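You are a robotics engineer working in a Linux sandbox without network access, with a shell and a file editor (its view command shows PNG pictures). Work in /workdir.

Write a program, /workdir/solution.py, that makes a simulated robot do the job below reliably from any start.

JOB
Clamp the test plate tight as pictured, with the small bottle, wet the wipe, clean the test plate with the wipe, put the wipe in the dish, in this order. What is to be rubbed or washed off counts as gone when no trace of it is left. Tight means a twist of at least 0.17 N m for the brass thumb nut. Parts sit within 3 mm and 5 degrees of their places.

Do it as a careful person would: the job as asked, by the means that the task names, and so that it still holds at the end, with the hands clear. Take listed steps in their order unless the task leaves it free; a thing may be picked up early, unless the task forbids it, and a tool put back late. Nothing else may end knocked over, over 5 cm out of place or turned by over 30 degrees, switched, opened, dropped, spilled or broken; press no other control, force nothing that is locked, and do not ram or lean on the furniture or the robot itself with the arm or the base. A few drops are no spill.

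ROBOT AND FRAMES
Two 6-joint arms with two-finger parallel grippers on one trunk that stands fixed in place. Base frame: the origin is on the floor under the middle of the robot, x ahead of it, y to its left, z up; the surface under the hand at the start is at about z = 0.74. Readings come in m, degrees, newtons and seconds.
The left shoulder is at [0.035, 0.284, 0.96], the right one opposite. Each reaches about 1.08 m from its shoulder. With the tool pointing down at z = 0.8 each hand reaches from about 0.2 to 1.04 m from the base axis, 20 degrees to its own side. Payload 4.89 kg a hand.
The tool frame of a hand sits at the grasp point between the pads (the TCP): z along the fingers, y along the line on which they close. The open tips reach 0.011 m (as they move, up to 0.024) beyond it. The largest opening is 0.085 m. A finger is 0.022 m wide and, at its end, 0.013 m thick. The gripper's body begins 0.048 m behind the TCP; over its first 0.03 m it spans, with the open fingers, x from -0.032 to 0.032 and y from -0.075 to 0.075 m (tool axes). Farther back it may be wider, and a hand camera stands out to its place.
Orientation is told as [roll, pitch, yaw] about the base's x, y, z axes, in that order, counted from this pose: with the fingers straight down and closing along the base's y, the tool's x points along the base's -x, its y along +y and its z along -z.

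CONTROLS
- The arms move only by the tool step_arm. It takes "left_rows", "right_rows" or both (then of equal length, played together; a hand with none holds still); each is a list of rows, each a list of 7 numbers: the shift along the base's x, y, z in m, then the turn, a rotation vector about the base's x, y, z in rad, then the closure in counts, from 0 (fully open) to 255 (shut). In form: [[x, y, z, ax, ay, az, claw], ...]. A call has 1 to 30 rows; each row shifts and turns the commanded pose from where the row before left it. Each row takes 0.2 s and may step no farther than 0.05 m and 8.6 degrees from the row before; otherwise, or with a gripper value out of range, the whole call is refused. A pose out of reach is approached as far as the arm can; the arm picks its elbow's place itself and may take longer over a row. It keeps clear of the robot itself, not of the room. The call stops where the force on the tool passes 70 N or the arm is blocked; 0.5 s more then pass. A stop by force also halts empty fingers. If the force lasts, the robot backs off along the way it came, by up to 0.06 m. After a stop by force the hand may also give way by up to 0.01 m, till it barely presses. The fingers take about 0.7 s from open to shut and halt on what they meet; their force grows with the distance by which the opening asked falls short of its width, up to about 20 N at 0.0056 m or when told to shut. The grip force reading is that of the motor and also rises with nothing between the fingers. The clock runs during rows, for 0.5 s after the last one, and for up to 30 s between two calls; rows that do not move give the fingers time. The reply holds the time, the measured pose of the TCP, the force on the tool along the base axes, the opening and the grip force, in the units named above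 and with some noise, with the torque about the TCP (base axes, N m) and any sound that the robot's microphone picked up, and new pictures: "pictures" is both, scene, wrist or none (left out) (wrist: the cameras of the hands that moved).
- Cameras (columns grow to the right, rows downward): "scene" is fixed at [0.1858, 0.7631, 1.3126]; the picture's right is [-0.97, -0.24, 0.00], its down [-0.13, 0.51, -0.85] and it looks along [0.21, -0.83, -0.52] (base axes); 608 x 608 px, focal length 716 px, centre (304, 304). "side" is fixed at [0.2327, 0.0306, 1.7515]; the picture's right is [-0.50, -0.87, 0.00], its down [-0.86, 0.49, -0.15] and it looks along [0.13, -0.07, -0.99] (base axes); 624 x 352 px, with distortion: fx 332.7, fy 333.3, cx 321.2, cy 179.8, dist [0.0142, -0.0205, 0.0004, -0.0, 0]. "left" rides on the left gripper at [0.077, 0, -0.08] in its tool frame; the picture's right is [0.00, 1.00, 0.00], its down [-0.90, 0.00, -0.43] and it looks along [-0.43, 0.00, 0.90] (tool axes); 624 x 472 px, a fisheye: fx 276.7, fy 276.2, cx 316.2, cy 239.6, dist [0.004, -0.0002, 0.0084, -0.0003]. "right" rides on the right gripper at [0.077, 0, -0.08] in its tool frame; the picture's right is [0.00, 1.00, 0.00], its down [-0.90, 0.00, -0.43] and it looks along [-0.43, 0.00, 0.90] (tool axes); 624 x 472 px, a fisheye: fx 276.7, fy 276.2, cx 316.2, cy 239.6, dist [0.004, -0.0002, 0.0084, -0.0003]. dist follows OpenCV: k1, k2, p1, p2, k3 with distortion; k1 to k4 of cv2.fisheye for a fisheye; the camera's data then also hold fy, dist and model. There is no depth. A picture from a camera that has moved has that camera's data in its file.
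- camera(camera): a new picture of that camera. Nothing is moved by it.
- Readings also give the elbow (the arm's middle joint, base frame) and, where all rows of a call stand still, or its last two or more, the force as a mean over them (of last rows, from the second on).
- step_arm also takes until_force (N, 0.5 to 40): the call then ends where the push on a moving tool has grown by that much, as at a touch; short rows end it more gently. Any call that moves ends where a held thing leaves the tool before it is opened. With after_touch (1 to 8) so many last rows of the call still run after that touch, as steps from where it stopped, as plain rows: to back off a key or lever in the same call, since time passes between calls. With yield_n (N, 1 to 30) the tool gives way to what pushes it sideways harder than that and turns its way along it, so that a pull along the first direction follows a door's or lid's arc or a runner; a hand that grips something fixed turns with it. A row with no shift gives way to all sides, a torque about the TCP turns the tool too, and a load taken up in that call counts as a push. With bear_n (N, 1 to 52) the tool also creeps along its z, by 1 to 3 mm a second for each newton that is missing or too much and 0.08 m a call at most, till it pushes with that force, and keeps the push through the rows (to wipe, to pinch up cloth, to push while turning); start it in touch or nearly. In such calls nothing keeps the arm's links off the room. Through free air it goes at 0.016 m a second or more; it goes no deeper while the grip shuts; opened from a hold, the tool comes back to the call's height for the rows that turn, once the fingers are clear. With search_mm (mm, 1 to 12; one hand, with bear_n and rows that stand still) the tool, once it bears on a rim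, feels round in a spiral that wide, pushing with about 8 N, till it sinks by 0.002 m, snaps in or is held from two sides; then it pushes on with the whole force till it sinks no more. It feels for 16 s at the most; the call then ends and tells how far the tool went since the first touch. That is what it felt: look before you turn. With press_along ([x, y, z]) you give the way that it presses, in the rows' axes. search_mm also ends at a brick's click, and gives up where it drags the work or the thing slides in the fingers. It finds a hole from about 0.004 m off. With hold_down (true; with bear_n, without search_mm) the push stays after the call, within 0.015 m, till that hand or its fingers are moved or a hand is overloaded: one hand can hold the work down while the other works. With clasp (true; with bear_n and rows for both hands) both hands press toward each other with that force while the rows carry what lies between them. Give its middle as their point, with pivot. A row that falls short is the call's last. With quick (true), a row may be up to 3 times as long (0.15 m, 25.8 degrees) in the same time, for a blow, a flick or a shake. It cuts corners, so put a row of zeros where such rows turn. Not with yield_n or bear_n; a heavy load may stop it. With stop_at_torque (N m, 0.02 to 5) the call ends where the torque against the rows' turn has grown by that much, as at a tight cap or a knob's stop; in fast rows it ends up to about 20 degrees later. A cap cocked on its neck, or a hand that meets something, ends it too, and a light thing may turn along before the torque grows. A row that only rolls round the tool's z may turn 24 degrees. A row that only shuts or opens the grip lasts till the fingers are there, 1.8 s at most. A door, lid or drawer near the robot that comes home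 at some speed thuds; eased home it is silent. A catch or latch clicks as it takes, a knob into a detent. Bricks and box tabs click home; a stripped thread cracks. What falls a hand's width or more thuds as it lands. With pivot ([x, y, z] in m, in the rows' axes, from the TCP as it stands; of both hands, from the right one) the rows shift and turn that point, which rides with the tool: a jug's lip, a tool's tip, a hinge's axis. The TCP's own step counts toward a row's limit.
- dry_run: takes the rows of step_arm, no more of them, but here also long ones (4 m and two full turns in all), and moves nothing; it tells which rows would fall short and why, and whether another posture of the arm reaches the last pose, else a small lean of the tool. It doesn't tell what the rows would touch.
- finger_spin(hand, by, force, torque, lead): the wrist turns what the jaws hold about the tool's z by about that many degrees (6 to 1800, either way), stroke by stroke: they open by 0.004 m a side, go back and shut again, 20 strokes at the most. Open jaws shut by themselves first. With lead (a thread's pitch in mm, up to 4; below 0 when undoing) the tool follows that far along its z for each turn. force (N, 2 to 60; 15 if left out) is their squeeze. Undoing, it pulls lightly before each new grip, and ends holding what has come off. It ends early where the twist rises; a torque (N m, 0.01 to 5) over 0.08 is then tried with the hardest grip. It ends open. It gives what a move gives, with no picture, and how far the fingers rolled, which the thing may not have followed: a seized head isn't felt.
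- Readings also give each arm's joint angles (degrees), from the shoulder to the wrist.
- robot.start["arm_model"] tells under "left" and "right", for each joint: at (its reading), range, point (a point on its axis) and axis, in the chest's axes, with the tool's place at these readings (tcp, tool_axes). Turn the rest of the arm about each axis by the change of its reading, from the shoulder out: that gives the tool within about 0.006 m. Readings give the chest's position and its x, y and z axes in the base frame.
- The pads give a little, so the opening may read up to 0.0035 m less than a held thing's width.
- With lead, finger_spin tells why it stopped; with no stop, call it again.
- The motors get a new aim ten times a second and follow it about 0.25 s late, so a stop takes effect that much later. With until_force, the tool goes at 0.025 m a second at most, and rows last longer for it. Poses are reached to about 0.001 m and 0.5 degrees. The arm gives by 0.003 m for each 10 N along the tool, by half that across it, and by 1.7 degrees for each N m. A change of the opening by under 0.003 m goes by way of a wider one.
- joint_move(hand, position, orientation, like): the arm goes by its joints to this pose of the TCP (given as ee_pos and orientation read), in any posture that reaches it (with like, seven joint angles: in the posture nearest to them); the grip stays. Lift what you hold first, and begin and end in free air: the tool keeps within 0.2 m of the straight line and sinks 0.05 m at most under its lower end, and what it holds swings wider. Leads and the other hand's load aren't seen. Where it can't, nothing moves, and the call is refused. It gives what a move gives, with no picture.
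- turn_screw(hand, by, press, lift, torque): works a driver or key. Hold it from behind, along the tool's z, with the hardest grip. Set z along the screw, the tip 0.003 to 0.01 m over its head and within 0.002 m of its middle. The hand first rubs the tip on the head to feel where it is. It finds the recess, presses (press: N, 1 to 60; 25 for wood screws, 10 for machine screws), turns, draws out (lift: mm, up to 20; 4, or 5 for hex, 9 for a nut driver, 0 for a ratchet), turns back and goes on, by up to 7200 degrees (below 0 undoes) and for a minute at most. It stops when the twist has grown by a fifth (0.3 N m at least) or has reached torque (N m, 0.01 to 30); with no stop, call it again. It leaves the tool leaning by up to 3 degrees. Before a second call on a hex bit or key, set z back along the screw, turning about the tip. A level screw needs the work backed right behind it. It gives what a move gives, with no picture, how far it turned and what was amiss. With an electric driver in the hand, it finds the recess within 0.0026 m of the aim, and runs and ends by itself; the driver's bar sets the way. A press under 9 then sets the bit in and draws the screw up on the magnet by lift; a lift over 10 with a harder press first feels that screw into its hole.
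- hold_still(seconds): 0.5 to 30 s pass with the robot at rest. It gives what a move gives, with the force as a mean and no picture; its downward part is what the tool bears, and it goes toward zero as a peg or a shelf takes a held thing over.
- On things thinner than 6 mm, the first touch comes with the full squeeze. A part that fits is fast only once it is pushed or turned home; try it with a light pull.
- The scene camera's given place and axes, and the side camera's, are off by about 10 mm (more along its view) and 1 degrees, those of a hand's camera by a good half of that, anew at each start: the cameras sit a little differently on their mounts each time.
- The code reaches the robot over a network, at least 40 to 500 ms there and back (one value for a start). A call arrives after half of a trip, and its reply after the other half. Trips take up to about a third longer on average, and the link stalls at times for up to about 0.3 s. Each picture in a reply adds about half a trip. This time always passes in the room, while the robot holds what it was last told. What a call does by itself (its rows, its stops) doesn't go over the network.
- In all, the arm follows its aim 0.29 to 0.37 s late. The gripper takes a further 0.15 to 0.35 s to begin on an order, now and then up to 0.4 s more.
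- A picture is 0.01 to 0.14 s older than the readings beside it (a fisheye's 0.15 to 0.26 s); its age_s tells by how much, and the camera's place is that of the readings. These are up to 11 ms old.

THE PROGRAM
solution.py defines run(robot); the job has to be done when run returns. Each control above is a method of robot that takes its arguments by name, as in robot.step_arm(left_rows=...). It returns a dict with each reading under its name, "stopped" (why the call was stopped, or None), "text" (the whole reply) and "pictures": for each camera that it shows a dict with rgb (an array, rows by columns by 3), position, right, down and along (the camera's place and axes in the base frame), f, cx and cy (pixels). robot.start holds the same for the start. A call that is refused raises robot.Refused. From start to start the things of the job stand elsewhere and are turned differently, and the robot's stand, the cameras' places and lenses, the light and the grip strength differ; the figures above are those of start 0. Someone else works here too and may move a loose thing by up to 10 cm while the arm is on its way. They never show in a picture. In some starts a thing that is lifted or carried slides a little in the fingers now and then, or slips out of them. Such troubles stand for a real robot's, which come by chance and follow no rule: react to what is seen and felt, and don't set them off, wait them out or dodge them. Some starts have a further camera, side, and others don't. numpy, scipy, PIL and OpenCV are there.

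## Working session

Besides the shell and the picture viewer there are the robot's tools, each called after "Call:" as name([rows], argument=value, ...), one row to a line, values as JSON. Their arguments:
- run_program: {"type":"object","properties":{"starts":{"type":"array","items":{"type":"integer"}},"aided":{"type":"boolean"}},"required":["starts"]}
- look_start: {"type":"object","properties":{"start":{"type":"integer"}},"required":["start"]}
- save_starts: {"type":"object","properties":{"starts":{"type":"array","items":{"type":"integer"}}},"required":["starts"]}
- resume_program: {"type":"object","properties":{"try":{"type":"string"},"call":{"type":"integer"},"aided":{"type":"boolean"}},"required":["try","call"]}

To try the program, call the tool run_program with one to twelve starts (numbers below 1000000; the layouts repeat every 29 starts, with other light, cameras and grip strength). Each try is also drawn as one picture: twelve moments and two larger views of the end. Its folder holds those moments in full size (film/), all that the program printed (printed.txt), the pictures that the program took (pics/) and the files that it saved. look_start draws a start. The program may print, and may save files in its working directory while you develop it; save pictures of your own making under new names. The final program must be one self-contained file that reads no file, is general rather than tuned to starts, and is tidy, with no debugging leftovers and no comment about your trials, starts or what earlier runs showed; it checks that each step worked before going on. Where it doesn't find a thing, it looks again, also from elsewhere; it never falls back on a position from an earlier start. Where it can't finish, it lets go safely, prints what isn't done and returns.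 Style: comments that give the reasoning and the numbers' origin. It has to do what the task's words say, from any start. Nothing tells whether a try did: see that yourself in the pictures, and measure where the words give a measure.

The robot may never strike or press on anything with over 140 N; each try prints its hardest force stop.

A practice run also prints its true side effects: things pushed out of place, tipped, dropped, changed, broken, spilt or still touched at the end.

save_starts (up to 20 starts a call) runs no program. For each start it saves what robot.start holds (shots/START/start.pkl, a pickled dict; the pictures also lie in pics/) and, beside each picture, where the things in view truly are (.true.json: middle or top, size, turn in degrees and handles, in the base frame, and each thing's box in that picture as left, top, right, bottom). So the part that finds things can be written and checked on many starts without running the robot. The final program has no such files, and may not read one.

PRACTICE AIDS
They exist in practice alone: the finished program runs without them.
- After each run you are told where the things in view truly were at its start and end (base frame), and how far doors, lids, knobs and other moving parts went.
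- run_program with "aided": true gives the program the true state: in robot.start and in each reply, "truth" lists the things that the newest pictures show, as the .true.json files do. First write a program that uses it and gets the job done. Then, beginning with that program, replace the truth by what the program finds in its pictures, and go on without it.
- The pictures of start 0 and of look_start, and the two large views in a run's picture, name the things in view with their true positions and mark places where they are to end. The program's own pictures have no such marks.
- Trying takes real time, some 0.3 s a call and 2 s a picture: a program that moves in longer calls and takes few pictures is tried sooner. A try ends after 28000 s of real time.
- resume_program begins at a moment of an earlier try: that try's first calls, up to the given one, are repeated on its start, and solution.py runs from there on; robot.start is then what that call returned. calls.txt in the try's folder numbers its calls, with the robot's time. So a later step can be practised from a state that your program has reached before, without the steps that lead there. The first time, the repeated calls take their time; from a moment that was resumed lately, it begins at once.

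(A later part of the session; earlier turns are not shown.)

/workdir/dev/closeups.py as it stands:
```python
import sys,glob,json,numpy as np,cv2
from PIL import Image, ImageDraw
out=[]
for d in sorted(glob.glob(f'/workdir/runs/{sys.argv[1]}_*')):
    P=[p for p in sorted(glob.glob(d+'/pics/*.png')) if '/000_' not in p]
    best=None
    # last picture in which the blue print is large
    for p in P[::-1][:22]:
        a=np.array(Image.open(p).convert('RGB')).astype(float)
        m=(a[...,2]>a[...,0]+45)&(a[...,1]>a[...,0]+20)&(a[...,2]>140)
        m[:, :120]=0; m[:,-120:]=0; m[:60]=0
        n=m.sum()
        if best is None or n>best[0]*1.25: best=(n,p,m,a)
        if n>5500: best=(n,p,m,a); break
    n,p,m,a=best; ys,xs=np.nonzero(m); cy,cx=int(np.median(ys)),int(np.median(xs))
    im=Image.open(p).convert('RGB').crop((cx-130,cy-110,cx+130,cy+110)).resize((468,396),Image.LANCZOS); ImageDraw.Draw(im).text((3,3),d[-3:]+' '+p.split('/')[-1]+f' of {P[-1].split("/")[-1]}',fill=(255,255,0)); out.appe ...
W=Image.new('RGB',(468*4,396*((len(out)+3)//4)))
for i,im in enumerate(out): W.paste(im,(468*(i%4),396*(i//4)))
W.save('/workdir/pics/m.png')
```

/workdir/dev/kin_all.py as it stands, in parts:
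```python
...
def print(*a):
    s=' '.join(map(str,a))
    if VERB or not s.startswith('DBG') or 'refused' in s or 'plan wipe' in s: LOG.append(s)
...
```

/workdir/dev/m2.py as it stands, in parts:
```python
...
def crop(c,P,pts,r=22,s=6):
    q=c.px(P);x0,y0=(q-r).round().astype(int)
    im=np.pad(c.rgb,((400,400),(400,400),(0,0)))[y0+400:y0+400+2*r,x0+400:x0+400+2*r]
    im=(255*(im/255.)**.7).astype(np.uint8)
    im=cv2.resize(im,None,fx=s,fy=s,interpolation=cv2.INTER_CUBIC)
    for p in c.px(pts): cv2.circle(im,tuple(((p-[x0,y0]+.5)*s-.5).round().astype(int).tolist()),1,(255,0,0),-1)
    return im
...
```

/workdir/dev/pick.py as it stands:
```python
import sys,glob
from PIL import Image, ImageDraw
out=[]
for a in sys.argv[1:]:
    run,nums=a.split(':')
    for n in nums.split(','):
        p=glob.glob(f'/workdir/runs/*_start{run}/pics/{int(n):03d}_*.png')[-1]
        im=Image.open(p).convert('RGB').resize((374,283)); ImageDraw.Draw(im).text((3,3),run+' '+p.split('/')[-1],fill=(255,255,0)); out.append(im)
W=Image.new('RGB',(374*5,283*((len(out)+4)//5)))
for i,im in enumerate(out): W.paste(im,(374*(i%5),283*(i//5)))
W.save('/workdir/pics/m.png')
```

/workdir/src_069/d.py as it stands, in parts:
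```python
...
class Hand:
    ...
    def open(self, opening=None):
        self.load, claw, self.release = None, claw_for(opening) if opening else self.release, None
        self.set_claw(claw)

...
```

```bash
cd /workdir && python3 dev/closeups.py 069 && for s in 532 536 539 543; do echo "== $s"; cat runs/069_start$s/printed.txt; ls runs/069_start$s | head -20; done
```

```text
== 532
Done.
calls.txt
film
film.png
pics
printed.txt
solution.py
== 536
Trouble: stopped in row 2 (left hand): the held thing left the tool; the commanded pose is now the measured one
Done.
calls.txt
film
film.png
pics
printed.txt
solution.py
== 539
Trouble: the wipe is not under the bottle
Done.
calls.txt
film
film.png
pics
printed.txt
solution.py
== 543
Done.
calls.txt
film
film.png
pics
printed.txt
solution.py
```

View /workdir/pics/m.png

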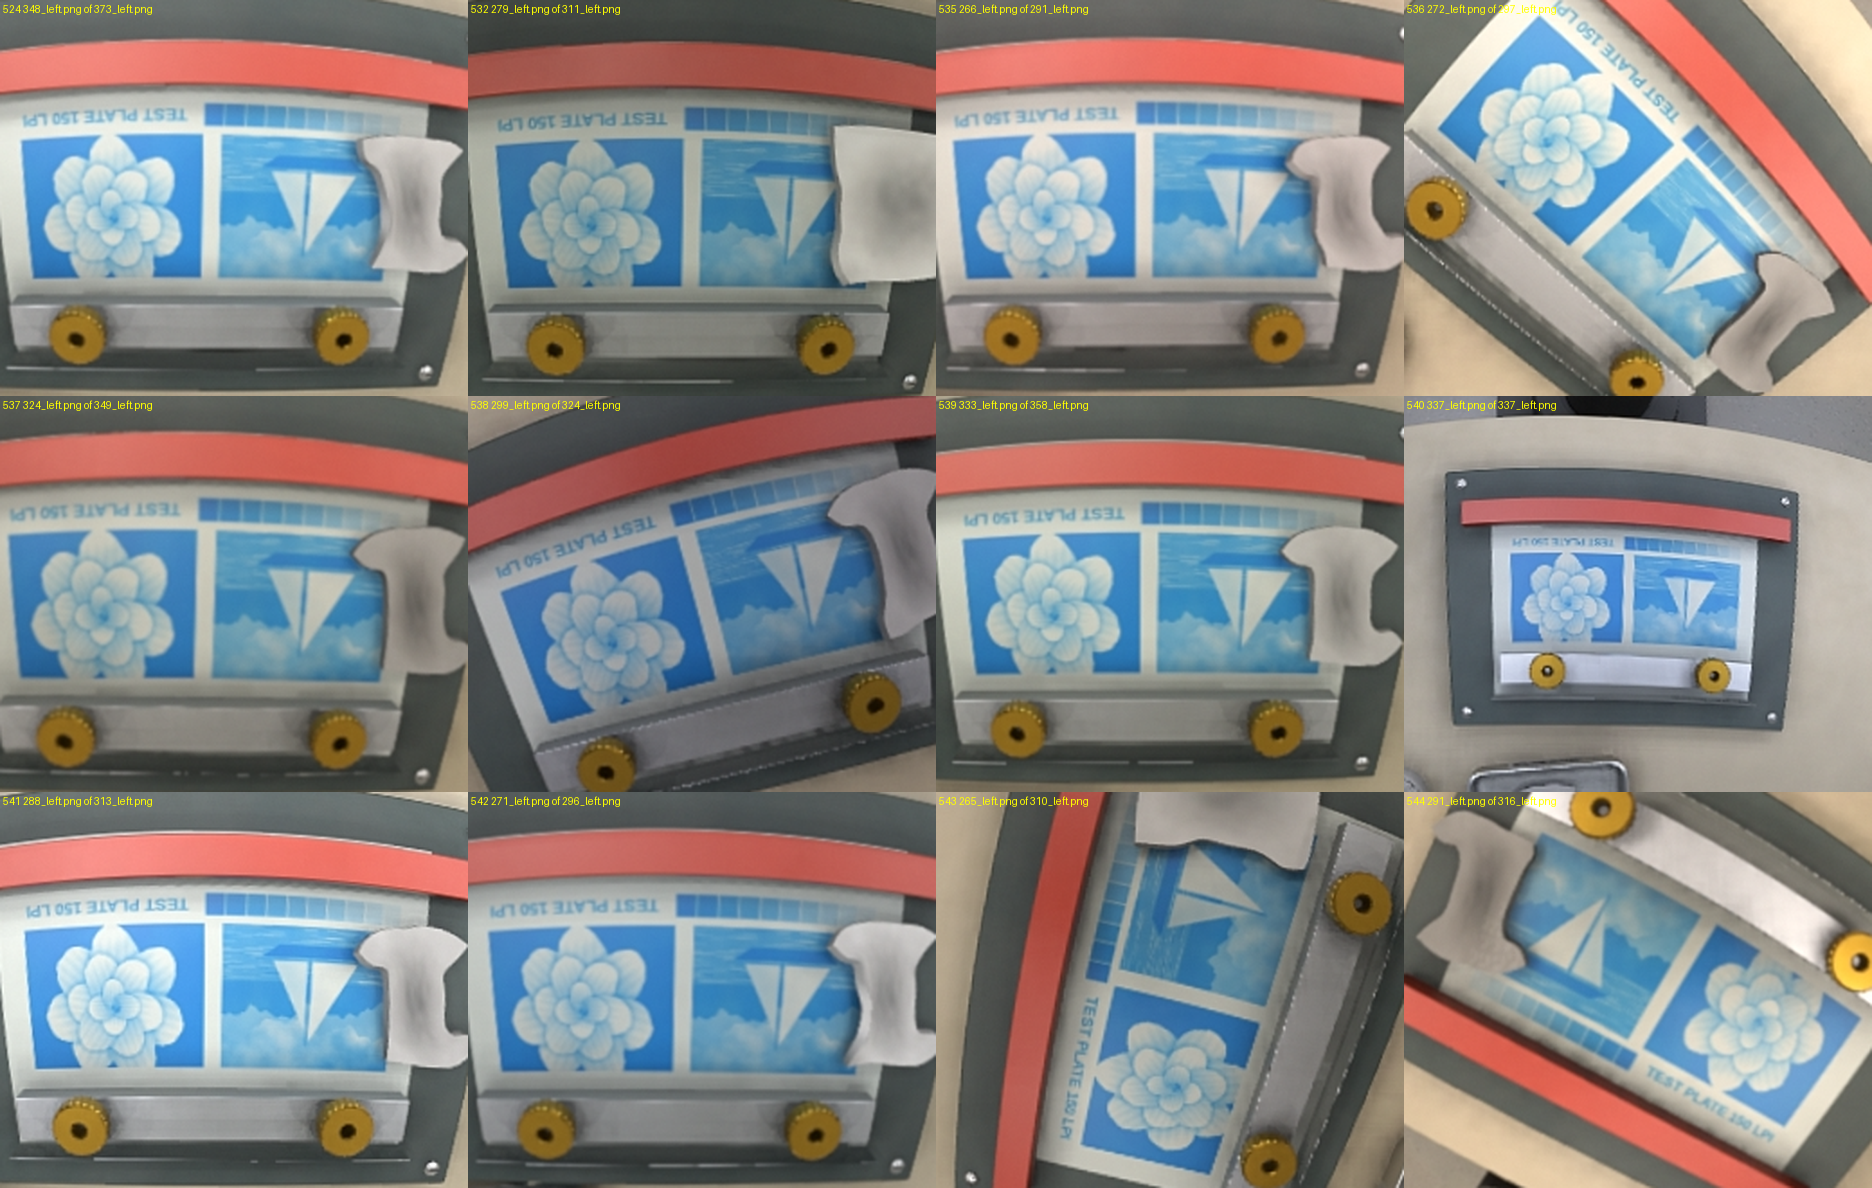

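```bash
cd /workdir && grep -n -i "left the tool" runs/069_start536/calls.txt | head; wc -l runs/069_start536/calls.txt; head -5 runs/069_start536/calls.txt; ls runs/069_start536/pics | grep png | tr '\n' ' '; echo; ls runs/069_start539/pics | grep png | tr '\n' ' '; echo;  ls runs/069_start543/pics | grep png | tr '\n' ' '; ls runs/069_start543/film
```

```text
261 runs/069_start536/calls.txt
1 2.1 s step_arm
2 4.9 s step_arm
3 9.8 s step_arm
4 10.1 s dry_run
5 12.7 s step_arm
000_left.png 000_right.png 000_scene.png 000_side.png 001_right.png 002_left.png 006_right.png 008_right.png 011_right.png 013_right.png 016_right.png 018_right.png 021_right.png 024_right.png 028_left.png 030_left.png 033_left.png 035_left.png 038_left.png 040_left.png 043_left.png 046_left.png 049_left.png 050_left.png 057_left.png 058_left.png 069_left.png 072_left.png 074_left.png 077_left.png 081_left.png 082_left.png 088_left.png 089_left.png 106_left.png 109_left.png 110_left.png 116_left.png 117_left.png 122_left.png 126_left.png 130_left.png 134_left.png 135_left.png 141_left.png 142_left.png 148_left.png 152_left.png 156_left.png 160_left.png 161_left.png 166_left.png 167_left.png 182_left.png 184_left.png 187_right.png 189_right.png 192_right.png 205_right.png 215_right.png 218_left.png 222_left.png 224_left.png 225_left.png 226_left.png 249_left.png 259_left.png 261_left.png 270_left.png 272_left.png 274_left.png 276_left.png 288_left.png 296_left.png 297_left.png 
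000_left.png 000_right.png 000_scene.png 000_side.png 001_right.png 002_left.png 006_right.png 009_right.png 011_right.png 014_right.png 016_right.png 019_right.png 021_right.png 024_right.png 028_left.png 030_left.png 032_left.png 035_left.png 037_left.png 040_left.png 042_left.png 045_left.png 071_left.png 078_right.png 080_right.png 085_right.png 086_right.png 096_right.png 098_right.png 099_right.png 105_right.png 106_right.png 125_right.png 127_right.png 128_right.png 134_right.png 135_right.png 142_right.png 146_right.png 150_right.png 155_right.png 156_right.png 162_right.png 164_right.png 171_right.png 175_right.png 179_right.png 183_right.png 184_right.png 189_right.png 190_right.png 205_right.png 207_right.png 209_right.png 211_right.png 215_right.png 228_right.png 236_right.png 239_right.png 242_right.png 250_right.png 263_right.png 275_right.png 278_right.png 282_left.png 285_left.png 286_left.png 287_left.png 310_left.png 319_left.png 321_left.png 331_left.png 333_left.png 335_left.png 336_left.png 348_left.png 357_left.png 358_left.png 
000_left.png 000_right.png 000_scene.png 000_side.png 001_right.png 002_left.png 006_right.png 008_right.png 011_right.png 013_right.png 016_right.png 018_right.png 021_right.png 024_right.png 028_left.png 030_left.png 033_left.png 035_left.png 038_left.png 040_left.png 043_left.png 046_left.png 049_left.png 050_left.png 057_left.png 058_left.png 068_left.png 071_left.png 072_left.png 078_left.png 080_left.png 090_left.png 106_left.png 109_left.png 110_left.png 116_left.png 117_left.png 122_left.png 126_left.png 130_left.png 135_left.png 136_left.png 142_left.png 143_left.png 148_left.png 152_left.png 156_left.png 160_left.png 161_left.png 166_left.png 167_left.png 186_left.png 188_left.png 190_left.png 192_left.png 195_left.png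 206_left.png 217_left.png 219_left.png 222_left.png 224_left.png 225_left.png 226_left.png 254_left.png 263_left.png 265_left.png 275_left.png 277_left.png 279_left.png 280_left.png 300_left.png 309_left.png 310_left.png 00_0s.png
01_28s.png
02_49s.png
03_101s.png
04_121s.png
05_157s.png
06_191s.png
07_345s.png
08_492s.png
09_690s.png
10_811s.png
11_968s.png
```

View /workdir/runs/069_start543/film.png

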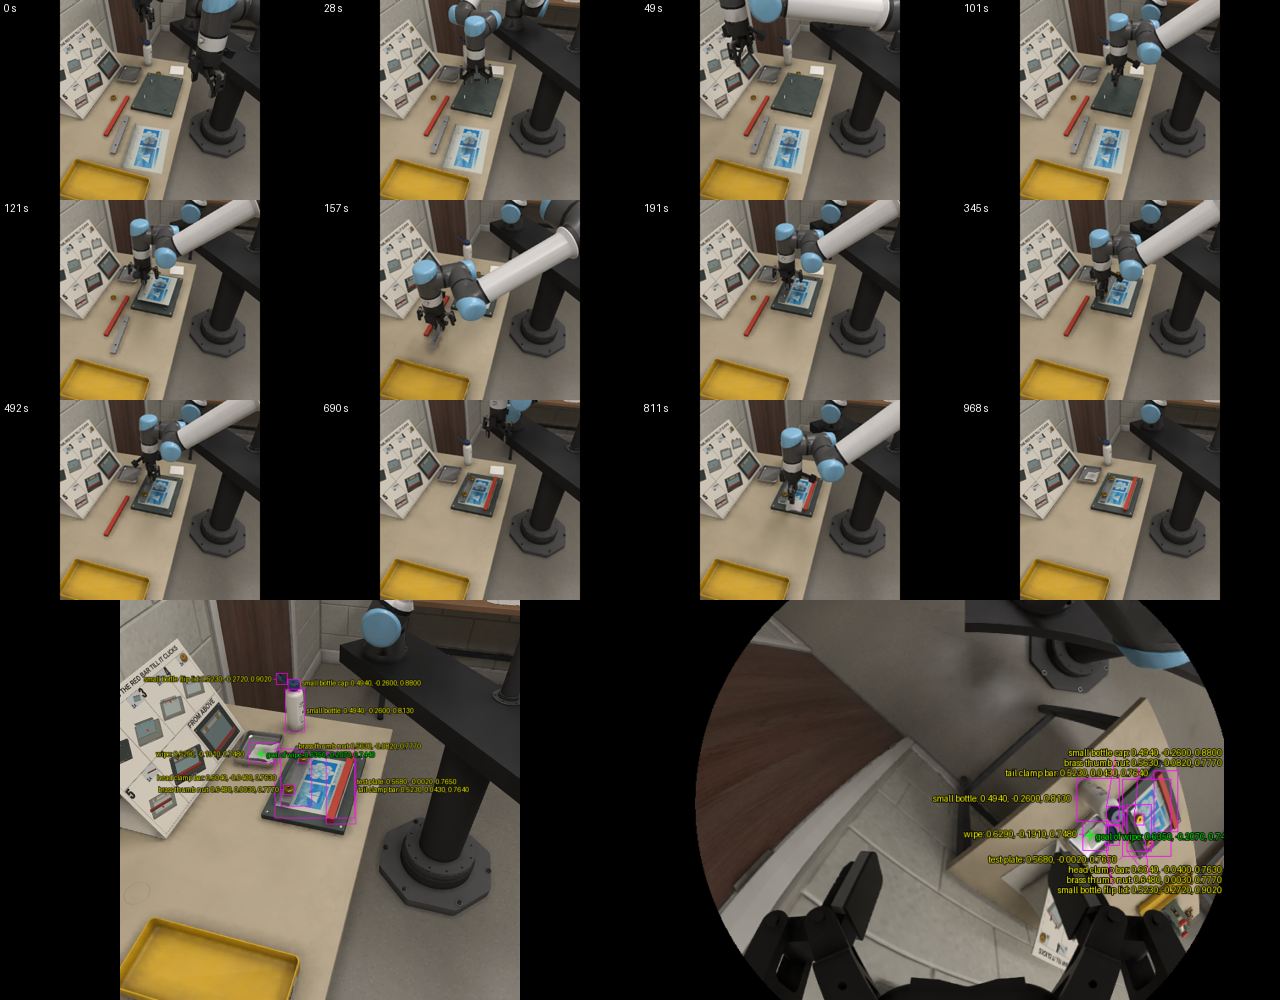

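```bash
cd /workdir && python3 dev/pick.py 543:275,277,279,300,309 536:57,58,69,72,74,77,81,82 539:207,209,211,215,228,236,239,242,250,263,275,278 && python3 -c "
from PIL import Image
im=Image.open('runs/069_start543/pics/309_left.png'); print(im.size)
a=Image.open('runs/069_start543/pics/309_left.png').convert('RGB').resize((936,708),Image.LANCZOS); b=Image.open('runs/069_start532/pics/310_left.png').convert('RGB').resize((936,708),Image.LANCZOS)
W=Image.new('RGB',(1872,708)); W.paste(a,(0,0)); W.paste(b,(936,0)); W.save('pics/m2.png')"
```

```text
(624, 472)
```

View /workdir/pics/m.png

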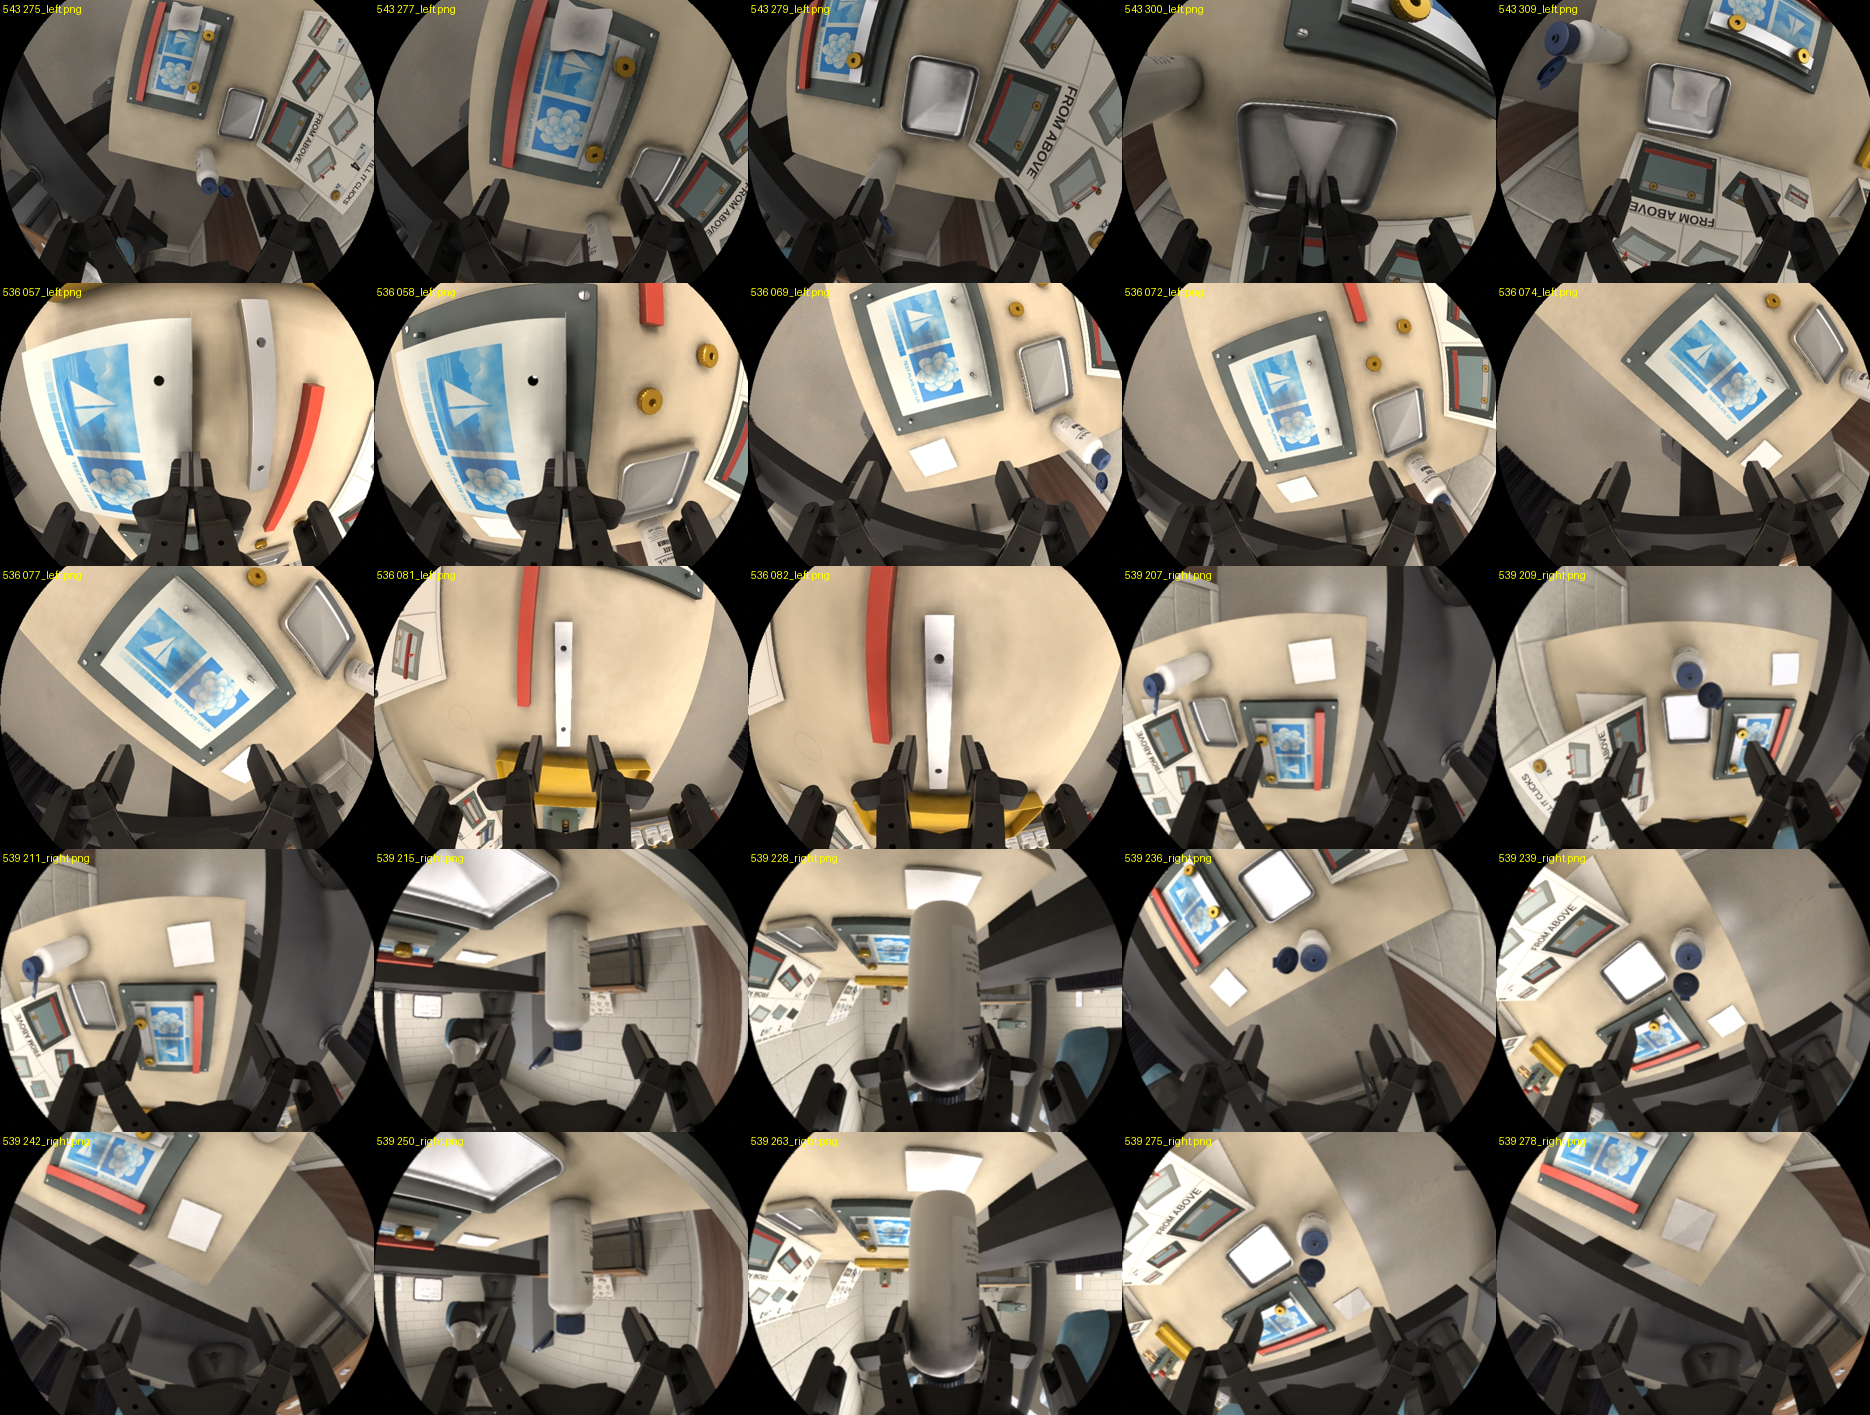

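View /workdir/pics/m2.png

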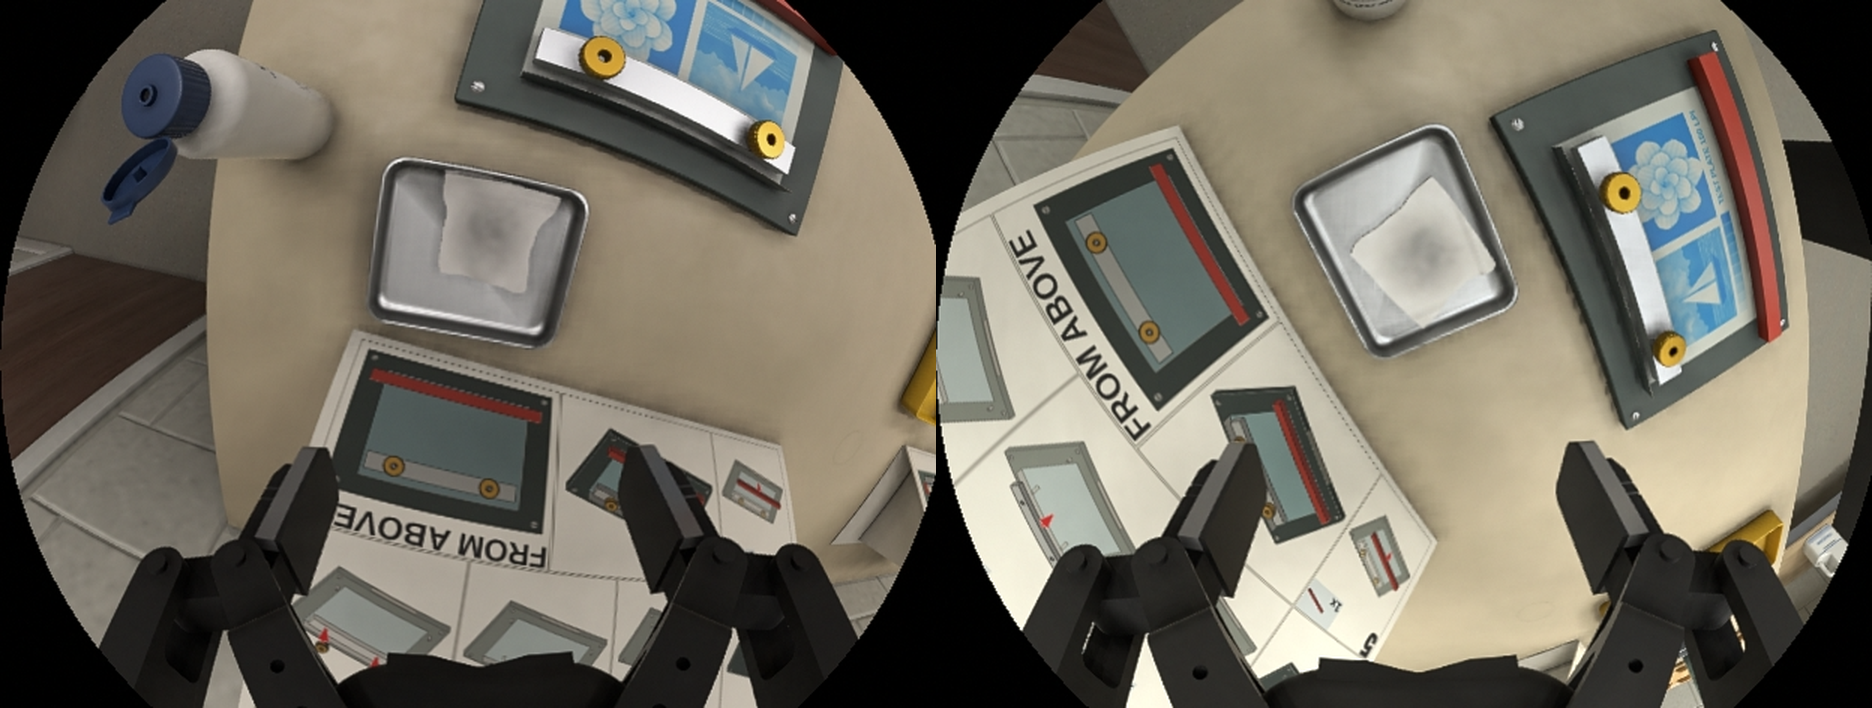

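```bash
cd /workdir && grep -n "not under the bottle" -r src/ && n=$(grep -n "not under the bottle" solution.py | cut -d: -f1) && sed -n "$((n-130)),$((n+75))p" solution.py; cat dev/rp.py; sed -n 52,72p runs/069_start536/calls.txt
```

```text
src/g.py:175:            raise Trouble("the wipe is not under the bottle")
            # The jet leaves aslant and lands 24 mm farther on.  The first pose stands back to see the wipe.
            over, leg = frame(*self.wipe.frame[:2, 3], TABLE, yaw) @ frame(-0.024), []
            for tilt, lowest in ((0, 0.225), (30, 0.19), (60, 0.15), (90, 0.1), (115, 0.06), (140, 0.038)):
                pose = pose_of(over @ frame(0 if tilt else -0.02, 0, lowest, 0, tilt) @ frame(z=-NOZZLE) @ SIDE_GRIP)
                more = [z for z in (0, 0.01, 0.02, 0.04) if gap(swept([raised(pose, z)], balls), around) > 0.015]
                leg += [raised(pose, z) for z in more[:1]]
            if len(leg) == 6 and gap(swept(leg, balls), around) > 0.008:
                out.append((30 * more[0], leg))
        return out

    def squeeze(self, force):
        """Tighten the grip on the bottle to this force.  The pads meet it at 110 counts; the motor heeds steps of 2."""
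        hand = self.hand
        while hand.grip < force and hand.claw < 134:
            hand.play([np.zeros(6)] * 3, [hand.claw + 2] * 3)

    def grasp_bottle(self, half):
        """Close on the bottle with 9 N or more, lest it swing; if asked, with just half the strength.

        The grip rises in tenths of the strength up to six tenths, then in fifths.  Five tenths
        thus leave one small step for the squirt.  At times they are skipped; then it starts anew.
        """
        hand, force = self.hand, max(9, 0.45 * self.strength)
        hand.close([90, 110])
        self.squeeze(force)
        skipped = hand.claw
        for less in (1, 2, 3, 1, 2, 3):
            if not half or hand.grip < max(0.55 * self.strength, 13):
                break
            hand.set_claw(110)
            hand.play(np.zeros((3, 6)), [skipped - less] * 3)
            self.squeeze(force)

    def take_bottle(self, spots, pours=((0, None),)):
        """Choose a hand, a side, a way to pour and a spot, and pick up the bottle; gives the last two."""
        bottle, options = self.bottle, []
        around, fingers = self.blocks(bottle), gripper_balls(0.085)
        for side in range(-180, 180, 15):
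            grip = frame(yaw=side) @ SIDE_GRIP

            def reach_in(cost, F):
                leg = [pose_of(F @ grip @ frame(z=back)) for back in (0.08, 0)]
                room = self.room_at(leg, fingers, around + bottle.blocks(F))
                return [(cost + cramped(room), leg, F)] if room > 0.001 else []

            # The open lid must not hang down into the wipe: it takes up to 20 mm more if it points ahead.
            # Pointing back, it comes close to the hand.
            lid, lid_back = np.clip(np.cos(np.radians([side, side + 180])), 0, 1)
            for cost, take, _ in reach_in(0.3 * lid_back, bottle.frame):
                puts = sorted((put for spot in spots for put in reach_in(*spot)), key=lambda put: put[0])[:4]
                for (more, put, F), (most, pour), hand in itertools.product(puts, pours, self.hands):
                    pour = pour and [raised(pose, 0.02 * lid) for pose in pour]
                    legs = [take] + ([pour + pour[-2::-1]] if pour else []) + [put[::-1]]
                    strain = sum(hand.arm.strain(leg[0]) for leg in legs) / 2
                    total = cost + more + most + strain + (0.6 * lid if pour else 0)
                    options.append((total, hand, legs, (pour, F)))
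        legs, choice = self.choose(options, [bottle])
        if legs is None:
            raise Trouble("no way to take the bottle")
        hand, (before, grip) = self.hand, legs[0]
        self.travel(before, claw=0, look=True)
        self.see_cap()
        hand.move(grip, pace=0.015)
        self.grasp_bottle(half=choice[0] is not None)
        if abs(hand.opening - 0.049) > 0.004 or hand.grip < 6:
            bottle.lose(bottle.frame)
            raise Trouble("the bottle is not between the fingers")
        hand.take(bottle)
        hand.lift(0.02, pace=0.008)
        return choice

    def see_cap(self):
        """From the side, the cap shows if the bottle stands upright where it should."""
        view = self.last_view()
        s, h = np.meshgrid(np.arange(-0.027, 0.028, 0.002), np.arange(0.139, 0.148, 0.002))
        facing = frame(*self.bottle.frame[:3, 3], self.hand.pose[3])
        navy = navy_tone(view.colours(place(facing, np.stack([0 * s, s, h], -1)))[0])
        # The lid may show on one side of it.
        inside, beside = navy[abs(s) < 0.011].mean(), min(navy[s > 0.021].mean(), navy[s < -0.021].mean())
        if inside < 0.5 or beside > 0.55:
            self.bottle.lose(self.bottle.frame)
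            raise Trouble("the bottle is not where it should be")

    def put_bottle(self, F):
        """Set the bottle down, and keep count of how far this program has moved it in all."""
        self.shifted += F[:3, 3] - self.bottle.frame[:3, 3]
        self.bottle.frame = F
        self.set_down(F)
        # If it has swung in the fingers, it stands aside; found in one picture, it has a merit of about 0.45.
        self.check(self.bottle, self.look_down(F, 0.26), 0.05, least=0.25)
        self.shifted += self.bottle.frame[:3, 3] - F[:3, 3]

    def shift_bottle(self, needed):
        """Move the bottle out of the balls that a hand needs, and at once out of the way of the nuts."""
        self.look_at(self.bottle, 0.26)
        spin = carried(self.base.frame, np.array([(STUD_X, y, 0.13, 0.1) for y in (-STUD_Y, STUD_Y)]))
        spots = self.bottle_spots(np.r_[needed, spin]) + [(cost + 0.7, F) for cost, F in self.bottle_spots(needed)]
        self.put_bottle(self.take_bottle(spots)[1])

    def return_bottle(self):
        if np.linalg.norm(self.shifted) > 0.035:
            self.look_at(self.bottle, 0.26)
            self.put_bottle(self.take_bottle(self.bottle_spots(np.zeros((1, 4)), 0.035))[1])

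    def wipe_colours(self, view):
        """The colours of those spots on the flat wipe that a picture shows."""
        u, v = np.mgrid[-0.03:0.031:0.004, -0.03:0.031:0.004]
        hand, spots = self.hand, place(self.wipe.frame, np.stack([u, v, 0 * u + 0.004], -1))
        rgb, seen = view.colours(spots)
        if hand.load:
            body = frame(*(hand.frame @ hand.hold)[:3, 3], hand.pose[3]) @ frame(z=0.06), (0.025, 0.023, 0.06), 0
            seen &= ~hidden(spots.reshape(-1, 3), view.camera[:3, 3], [body]).reshape(seen.shape)
        if seen.mean() < 0.2:
            raise Trouble("the wipe is out of sight")
        return rgb[seen]

    def squirt(self):
        """Turn the bottle over above the wipe and squeeze it one step harder.

        It gives 1.25 ml for each newton more, so 2.5 to 5 ml, and the wipe holds 5.
        """
        self.look_at(self.bottle, 0.26)
        self.look_at(self.wipe, 0.22)
        over_wipe = carried(self.wipe.frame, np.array([(0, 0, 0.1, 0.065)]))
        spots = self.bottle_spots(over_wipe, 0.035) + self.bottle_spots(over_wipe)
        pour, spot = self.take_bottle(spots, self.pours())
        hand = self.hand
        self.travel(pour[0], look=True, pace=0.025)
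        # From here the wipe is often overexposed, which takes away a third of its tone.
        if np.mean(grey_tone(self.wipe_colours(self.last_view())) > 0.3) < 0.85:
            raise Trouble("the wipe is not under the bottle")
        hand.move(*pour[1:], pace=0.025)
        self.squeeze(max(hand.grip + 0.03 * self.strength, 0.55 * self.strength))
        self.squirts += 1
        hand.move(*pour[-2::-1], pace=0.025)
        self.put_bottle(spot)

    def wipe_shade(self, hands=None):
        """How bright the darker part of the wipe is, compared with the table."""
        shades = self.wipe_colours(self.look_at(self.wipe, 0.22, hands)).mean(1)
        return np.percentile(shades, 25)

    def wet_wipe(self):
        """Wet the wipe, and see with the same camera that it has turned darker; soaked, it is so by 30 %."""
        # Glare or a shadow makes the dry wipe read too low; seen well, it reads 1.27 to 1.45.
        self.dry = self.dry or (max(self.wipe_shade(), 1.27), self.hand)
        while not self.squirts or self.wipe_shade([self.dry[1]]) > 0.95 * self.dry[0]:
            if self.squirts == 3:
                raise Trouble("the wipe stays dry")
            self.squirt()


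# ---------------------------------------------------------------- the job

# Where the wipe is laid on the plate: midway between the bars, at the end that has no smear.
WIPE_REST = (-0.005, 0.098)


class Job(Pouring, Righting):
    """The steps of the job.  Each looks first at what is already done, so it can be tried again."""

    def __init__(self, robot):
        super().__init__(robot)
        self.lookouts, self.spots, self.patch, self.rubs = [], None, None, 0

    # ----- the plate and the bars

    def wedge(self):
        """How far the plate reaches under the base, and a frame on that part whose x points the way out."""
        u, v = np.mgrid[-0.1:0.101:0.002, -0.075:0.076:0.002]
        sheet, ways = place(self.plate.frame, np.stack([u, v, 0 * u], -1).reshape(-1, 3)), []
        for yaw, length, width in ((0, 0.1, 0.135), (90, 0.135, 0.1), (180, 0.1, 0.135), (270, 0.135, 0.1)):
            x, y, z = local(self.on_base(0, 0, 0, yaw), sheet).T
            under = (abs(y) < width + 0.001) & (x < length + 0.001) & (z < BASE_TOP / 2)
            if not under.any():
                return 0, None
            ways.append((length + 0.001 - x[under].min(), self.on_base(0, 0, 0, yaw) @ frame(length, y[under].mean())))
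        return min(ways, key=lambda way: way[0])

    def free_plate(self):
        """A plate that is wedged under the base can't be lifted, and its lip slips out of a pull.

        Under fingertips that press on it and draw outward it creeps, about 1 mm in each call.
        """
        plate, deepest = self.plate, np.inf
        while True:
            depth, out = self.wedge()
            if depth <= 0:
                return
            if depth > deepest:
                raise Trouble("the plate doesn't come out from under the base")
            deepest, options = depth - 0.001, []
            around = self.blocks(plate) + plate.blocks()[1:]
            for x, y, yaw in itertools.product(np.arange(0.025, 0.16, 0.01), np.arange(-0.08, 0.09, 0.01), (0, 180)):
                leg = [pose_of(out @ frame(x + more, y, tip_depth(0), yaw)) for more in (0, 0.04)]
                if np.all(abs(local(plate.frame, [pose[:3] for pose in leg])[:, :2]) < (0.087, 0.062)):
                    if self.room_at(leg, gripper_balls(0), around) > 0.004:
                        # In line with the wedged part, lest the plate turn, and far out, where it lies highest.
                        options += [(20 * abs(y) - 3 * x + hand.arm.strain(leg[0]), hand, [leg], None)
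                                    for hand in self.hands]
            legs, _ = self.choose(options)
            if legs is None:
                raise Trouble("no place to draw the plate out by")
            hand, way = self.hand, [*out[:3, 0], 0, 0, 0]
            self.travel(raised(legs[0][0], 0.012), claw=255)
            hand.lower(0.02, force=4, pace=0.002)
import sys,glob,json,pickle,os
from PIL import Image
exec(''.join(open(f'/workdir/src/{f}.py').read() for f in 'abcdefgh'))
def picture(p):
    j=json.load(open(p[:-4]+'.json')); j['rgb']=np.array(Image.open(p).convert('RGB')); return j
s_,c_=0.4329,0.9014
NOM=np.eye(4); NOM[:3,:3]=np.array([(0,1,0),(c_,0,s_),(s_,0,-c_)]).T; NOM[:3,3]=(-0.077,0,0.08)
class FH:
    def __init__(s,side): s.side=side; s.sign=1 if side=='left' else -1; s.mount,s.bias,s.tint,s.brightness,s.base,s.load=np.eye(4),np.zeros(2),None,None,None,None
def make_room():
    r=Job.__new__(Job); r.hands=[FH('right'),FH('left')]; r.hand=r.hands[0]
    r.base,r.plate,r.nuts=make_base(),make_plate(),[make_nut(),make_nut()]
    r.head_bar,r.tail_bar=make_head_bar(),make_tail_bar(); r.bottle,r.wipe,r.dish=make_bottle(),make_wipe(),make_dish()
    r.things=[r.bottle,r.tail_bar,r.plate,r.dish,r.wipe,r.head_bar,*r.nuts]; return r
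def getview(r,p,opening=0.085):
    hand=r.hands['left' in p.split('/')[-1]]; v=View(picture(p),hand,None,opening); v.hand_frame=v.given@inv(NOM); v.name=p.split('/')[-1][:-4]
    if r.base.frame is not None: v.balance(r.base.frame)
    return v
def pics(d): return [p for p in sorted(glob.glob(d+'/pics/*.png')) if '/000_' not in p]
def load_run(d):
    """room with both cameras calibrated on the run's survey pictures; index of first picture after the surveys"""
    r=make_room(); P=pics(d); cache=d+'/cal.pkl'
    if os.path.exists(cache):
        c=pickle.load(open(cache,'rb'))
        for h,x in zip(r.hands,c['h']): vars(h).update(x)
        r.base.frame=r.hands[1].base; return r,P,c['n']
    views=[getview(r,p) for p in P[:2]]
    for v in views: v.table_colour=np.percentile(v.rgb.mean(2)[v.free_pixels()>0],85)
    for score,F in likely_places(r.base,views,(frame(z=TABLE),(0.15,0.95),(-0.45,0.45)),[],0.008):
        F,q=best_fit(fit(r.base.edges,F,[v],[0.03,0.03,0.02,0,0,0.1],0.02) for v in views)
        if score>.3 and q>.6: r.base.frame=frame(*F[:2,3],TABLE,wrap(yaw_of(F),180)); break
    for v in views: v.balance(r.base.frame)
    n=2
    for h in r.hands:
        own=[]
        while h.side in P[n].split('/')[-1] and len(own)<8:
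            v=getview(r,P[n]); z=v.hand_frame[2,3]-TABLE
            if (len(own)>=3 and z<0.2 and abs(z-0.1)>0.003) or (own and own[-1].hand_frame[2,3]-TABLE<.2 and z>.11): break
            own.append(v); n+=1
        r.hand=h; r.calibrate([v for v in own if v.hand_frame[2,3]>TABLE+.2],0.025); r.calibrate(own,0.002); h.bias=np.zeros(2); 
    pickle.dump(dict(n=n,h=[vars(h) for h in r.hands]),open(cache,'wb'))
    return r,P,n
52 135.3 s dry_run
53 136.7 s step_arm
54 139.1 s step_arm
55 140.0 s dry_run
56 142.3 s step_arm
57 143.4 s dry_run
58 146.0 s step_arm
59 176.4 s dry_run
60 178.8 s step_arm
61 180.2 s dry_run
62 187.3 s step_arm
63 189.2 s step_arm
64 191.2 s step_arm
65 192.6 s step_arm
66 195.3 s step_arm
67 196.9 s step_arm
68 198.7 s step_arm
69 200.6 s step_arm
70 205.5 s step_arm
71 207.1 s step_arm
72 208.5 s step_arm
```

```bash
cd /workdir && grep -n "def grey_tone" -A8 solution.py; grep -n "class View" -A95 solution.py; grep -n "def make_wipe" -A25 solution.py; grep -n "def attempt" -A40 solution.py; grep -n "^def run" -A40 solution.py
```

```text
443:def grey_tone(rgb):
444-    return ramp(chroma(rgb, BLUE), 0.04, 0.16)
445-
446-
447-def silver_tone(rgb):
448-    # Green falls short of the mean of red and blue by 0.045 on the silver bar and by 0.018 on the plate.
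449-    return grey_tone(rgb) * ramp(chroma(rgb, (0.5, -1, 0.5)), 0.018, 0.036) * (1 - ramp(chroma(rgb, BLUE), 0.33, 0.5))
450-
451-
149:class View:
150-    """A picture of a hand's fisheye camera."""
151-
152-    def __init__(self, picture, hand, hand_frame, opening):
153-        self.rgb = picture["rgb"].astype(np.float32)
154-        self.hand, self.hand_frame, self.opening = hand, hand_frame, opening
155-        u, _, vt = np.linalg.svd(np.array([picture["right"], picture["down"], picture["along"]]).T)
156-        self.given = np.eye(4)
157-        self.given[:3, :3], self.given[:3, 3] = u @ vt, picture["position"]
158-        self.focal = np.array([picture["f"], picture["fy"]])
159-        self.centre = np.array([picture["cx"], picture["cy"]])
160-        self.dist = picture["dist"]
161-        self.table_colour = None
162-
163-    @property
164-    def camera(self):
165-        F = self.given @ self.hand.mount
166-        F[:2, 3] -= self.hand.bias
167-        return F
168-
169-    def project(self, points, camera=None):
170-        p = local(self.camera if camera is None else camera, points)
171-        r = np.hypot(p[..., 0], p[..., 1]) + 1e-12
172-        t = np.arctan2(r, p[..., 2])
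173-        t = t * np.polyval([*self.dist[::-1], 1], t * t)
174-        return p[..., :2] * (t / r)[..., None] * self.focal + self.centre
175-
176-    def free_pixels(self, margin=0.003):
177-        """Mask of the pixels that are inside the lens circle and not hidden by the fingers."""
178-        rows, cols = self.rgb.shape[:2]
179-        mask = np.zeros((rows, cols), np.uint8)
180-        cv2.circle(mask, (cols // 2, rows // 2), int(0.48 * cols), 1, -1)
181-        mask[:4] = mask[-4:] = 0
182-        balls = gripper_balls(self.opening)
183-        balls = balls[balls[:, 2] < 0.09]
184-        centres = place(self.hand_frame, balls[:, :3])
185-        distance = np.linalg.norm(centres - self.camera[:3, 3], axis=1)
186-        for (u, v), r in zip(self.project(centres), (balls[:, 3] + margin) / distance * self.focal[0]):
187-            cv2.circle(mask, (int(u), int(v)), int(r + 1), 0, -1)
188-        return mask
189-
190-    def sample(self, pixels, image=None):
191-        """Colours (or the values of another image) at an array of pixels."""
192-        grid = pixels.astype(np.float32).reshape(-1, pixels.shape[-2], 2)
193-        out = cv2.remap(self.rgb if image is None else image, grid, None, cv2.INTER_LINEAR)
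194-        return out.reshape(pixels.shape[:-1] + out.shape[2:])
195-
196-    def colours(self, points):
197-        """Colours at world points, divided by the table's, and which of the points are seen."""
198-        pixels = self.project(points)
199-        return self.sample(pixels) / self.table_colour, self.sample(pixels, self.free_pixels()) > 0
200-
201-    def balance(self, base):
202-        """Take the table's colour from the ground round the base, most of which is bare."""
203-        x, y = np.meshgrid(np.arange(-0.11, 0.26, 0.008), np.arange(-0.29, 0.42, 0.008))
204-        ground = np.stack([x, y, 0 * x], -1)[(abs(x) > 0.11) | (abs(y) > 0.145)]
205-        pixels = self.project(place(base, ground))
206-        rgb = self.sample(pixels)[self.sample(pixels, self.free_pixels()) > 0] + 1
207-        tint = rgb / rgb.mean(1, keepdims=True)
208-        if self.hand.tint is None:
209-            self.hand.tint = np.median(tint, 0)
210-        bare = np.abs(tint - self.hand.tint).max(1) < 0.04
211-        if bare.sum() > 40:
212-            self.hand.brightness = np.median(rgb[bare].mean(1))
213-        self.table_colour = (self.hand.tint * self.hand.brightness).astype(np.float32)
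214-        # Overexposed cloth and metal have lost their hue.  It is given back, as it is seen in the shade.
215-        blue, hue = self.rgb[..., 2:], self.hand.tint / self.hand.tint[2] * (0.84, 0.88, 1)
216-        self.rgb -= ramp(blue, 245, 254) * np.maximum(self.rgb - blue * hue, 0)
217-
218-
219-# ---------------------------------------------------------------- fitting edges
220-
221-# Weights on the table-balanced (r, g, b) that are higher inside a thing than round it.
222-DARK, RED, BLUE, YELLOW = (-1 / 3, -1 / 3, -1 / 3), (1, -1, 0), (-1, 0, 1), (0.5, 0.5, -1)
223-ANY = (0, 0, 0)  # for an edge whose background may be lighter or darker
224-
225-
226-def edge_points(xy, normal, z, colour, wall=0.0, fillet=0.0):
227-    """Rows of: point on a top edge, level outward normal, colour weights, wall, fillet.
228-
229-    Where the camera sees the wall under an edge, the outline is the wall's foot.  A wall of
230-    nan means that the edge is used only where it is the outline itself.
231-    """
232-    return np.array([[*p, z, *n, 0, *colour, wall, fillet] for p, n in zip(xy, normal)])
233-
234-
235-def rectangle(x0, x1, y0, y1, z, colour, spacing=0.004, **more):
236-    """Edge points round a rectangle; its corners, which may be rounded, are left out."""
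237-    xy, normal = [], []
238-    for a, b, n in (((x0, y0), (x1, y0), (0, -1)), ((x0, y1), (x1, y1), (0, 1)),
239-                    ((x0, y0), (x0, y1), (-1, 0)), ((x1, y0), (x1, y1), (1, 0))):
240-        length = np.hypot(b[0] - a[0], b[1] - a[1])
241-        count, corner = max(10, int(length / spacing)), min(0.2, 0.008 / length)
242-        xy += [np.add(a, t * np.subtract(b, a)) for t in np.linspace(corner, 1 - corner, count)]
243-        normal += [n] * count
244-    return edge_points(xy, normal, z, colour, **more)
551:def make_wipe():
552-    return Thing("wipe", (0.076, 0.076, 0.005), grey_tone,
553-                 rectangle(-0.038, 0.038, -0.038, 0.038, 0.005, BLUE, wall=0.003), 90)
554-
555-
556-def make_dish():
557-    walls = [((x * 0.061, y * 0.051, 0.011), (0.004 if x else 0.065, 0.004 if y else 0.055, 0.011), 0)
558-             for x, y in ((1, 0), (-1, 0), (0, 1), (0, -1))]
559-    # The rim overhangs, so that in steep views its near side is an outline too.
560-    far_rim, rim = (rectangle(-0.065, 0.065, -0.055, 0.055, 0.022, BLUE, wall=wall) for wall in (np.nan, 0))
561-    return Thing("dish", (0.13, 0.11, 0.022), grey_tone, far_rim, 180, walls, from_above=rim)
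562-
563-
564-# ---------------------------------------------------------------- searching
565-
566-def top_view(tone, views, points, blockers):
567-    """The mean tone over the views at a grid of world points; nan where none sees them."""
568-    total, weights = 0.0, 0.0
569-    for view in views:
570-        rgb, seen = view.colours(points)
571-        seen &= ~hidden(points.reshape(-1, 3), view.camera[:3, 3], blockers).reshape(seen.shape)
572-        # Flat views smear whatever has height, so steep ones count most; under 20 degrees not at all.
573-        ray = view.camera[:3, 3] - points
574-        steep = ray[..., 2] / np.linalg.norm(ray, axis=-1)
575-        weight = np.where(seen & (steep > 0.34), steep ** 8, 0)
576-        total, weights = total + weight * tone(rgb), weights + weight
2152:def run(robot):
2153-    """The order of clamping is that of the leaflet: plate, silver bar, nuts tight, red bar till it clicks."""
2154-    job = Job(robot)
2155-    steps = {"find the things": job.get_acquainted,
2156-             "put the plate on the studs": job.mount_plate,
2157-             "put the silver bar on": job.mount_head_bar,
2158-             "tighten the left nut": lambda: job.fasten(STUD_Y),
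2159-             "tighten the right nut": lambda: job.fasten(-STUD_Y),
2160-             "click the red bar on": job.mount_tail_bar,
2161-             "wet the wipe": job.wet_wipe,
2162-             "clean the plate": job.clean_plate,
2163-             "put the wipe in the dish": job.stow_wipe,
2164-             "see that the red bar still holds": job.keep_tail_bar}
2165-    left = list(itertools.dropwhile(lambda name: job.persist(steps[name]), steps))
2166-    job.persist(job.recover)
2167-    if not job.persist(job.return_bottle):
2168-        left.append("put the bottle back")
2169-    job.persist(job.park)
2170-    print("Not done: " + "; ".join(left) if left else "Done.")
```

```bash
cd /workdir && python3 -c "
from PIL import Image
a=Image.open('runs/069_start539/pics/228_right.png').convert('RGB').crop((200,0,450,170)).resize((900,612),Image.LANCZOS); b=Image.open('runs/069_start539/pics/263_right.png').convert('RGB').crop((200,0,450,170)).resize((900,612),Image.LANCZOS)
W=Image.new('RGB',(1800,612)); W.paste(a,(0,0)); W.paste(b,(900,0)); W.save('pics/m2.png')"; grep -l "not under the bottle" runs/*/printed.txt
```

```text
runs/041_start1/printed.txt
runs/041_start2/printed.txt
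runs/051_start16/printed.txt
runs/060_start88/printed.txt
runs/061_start88/printed.txt
runs/069_start539/printed.txt
```

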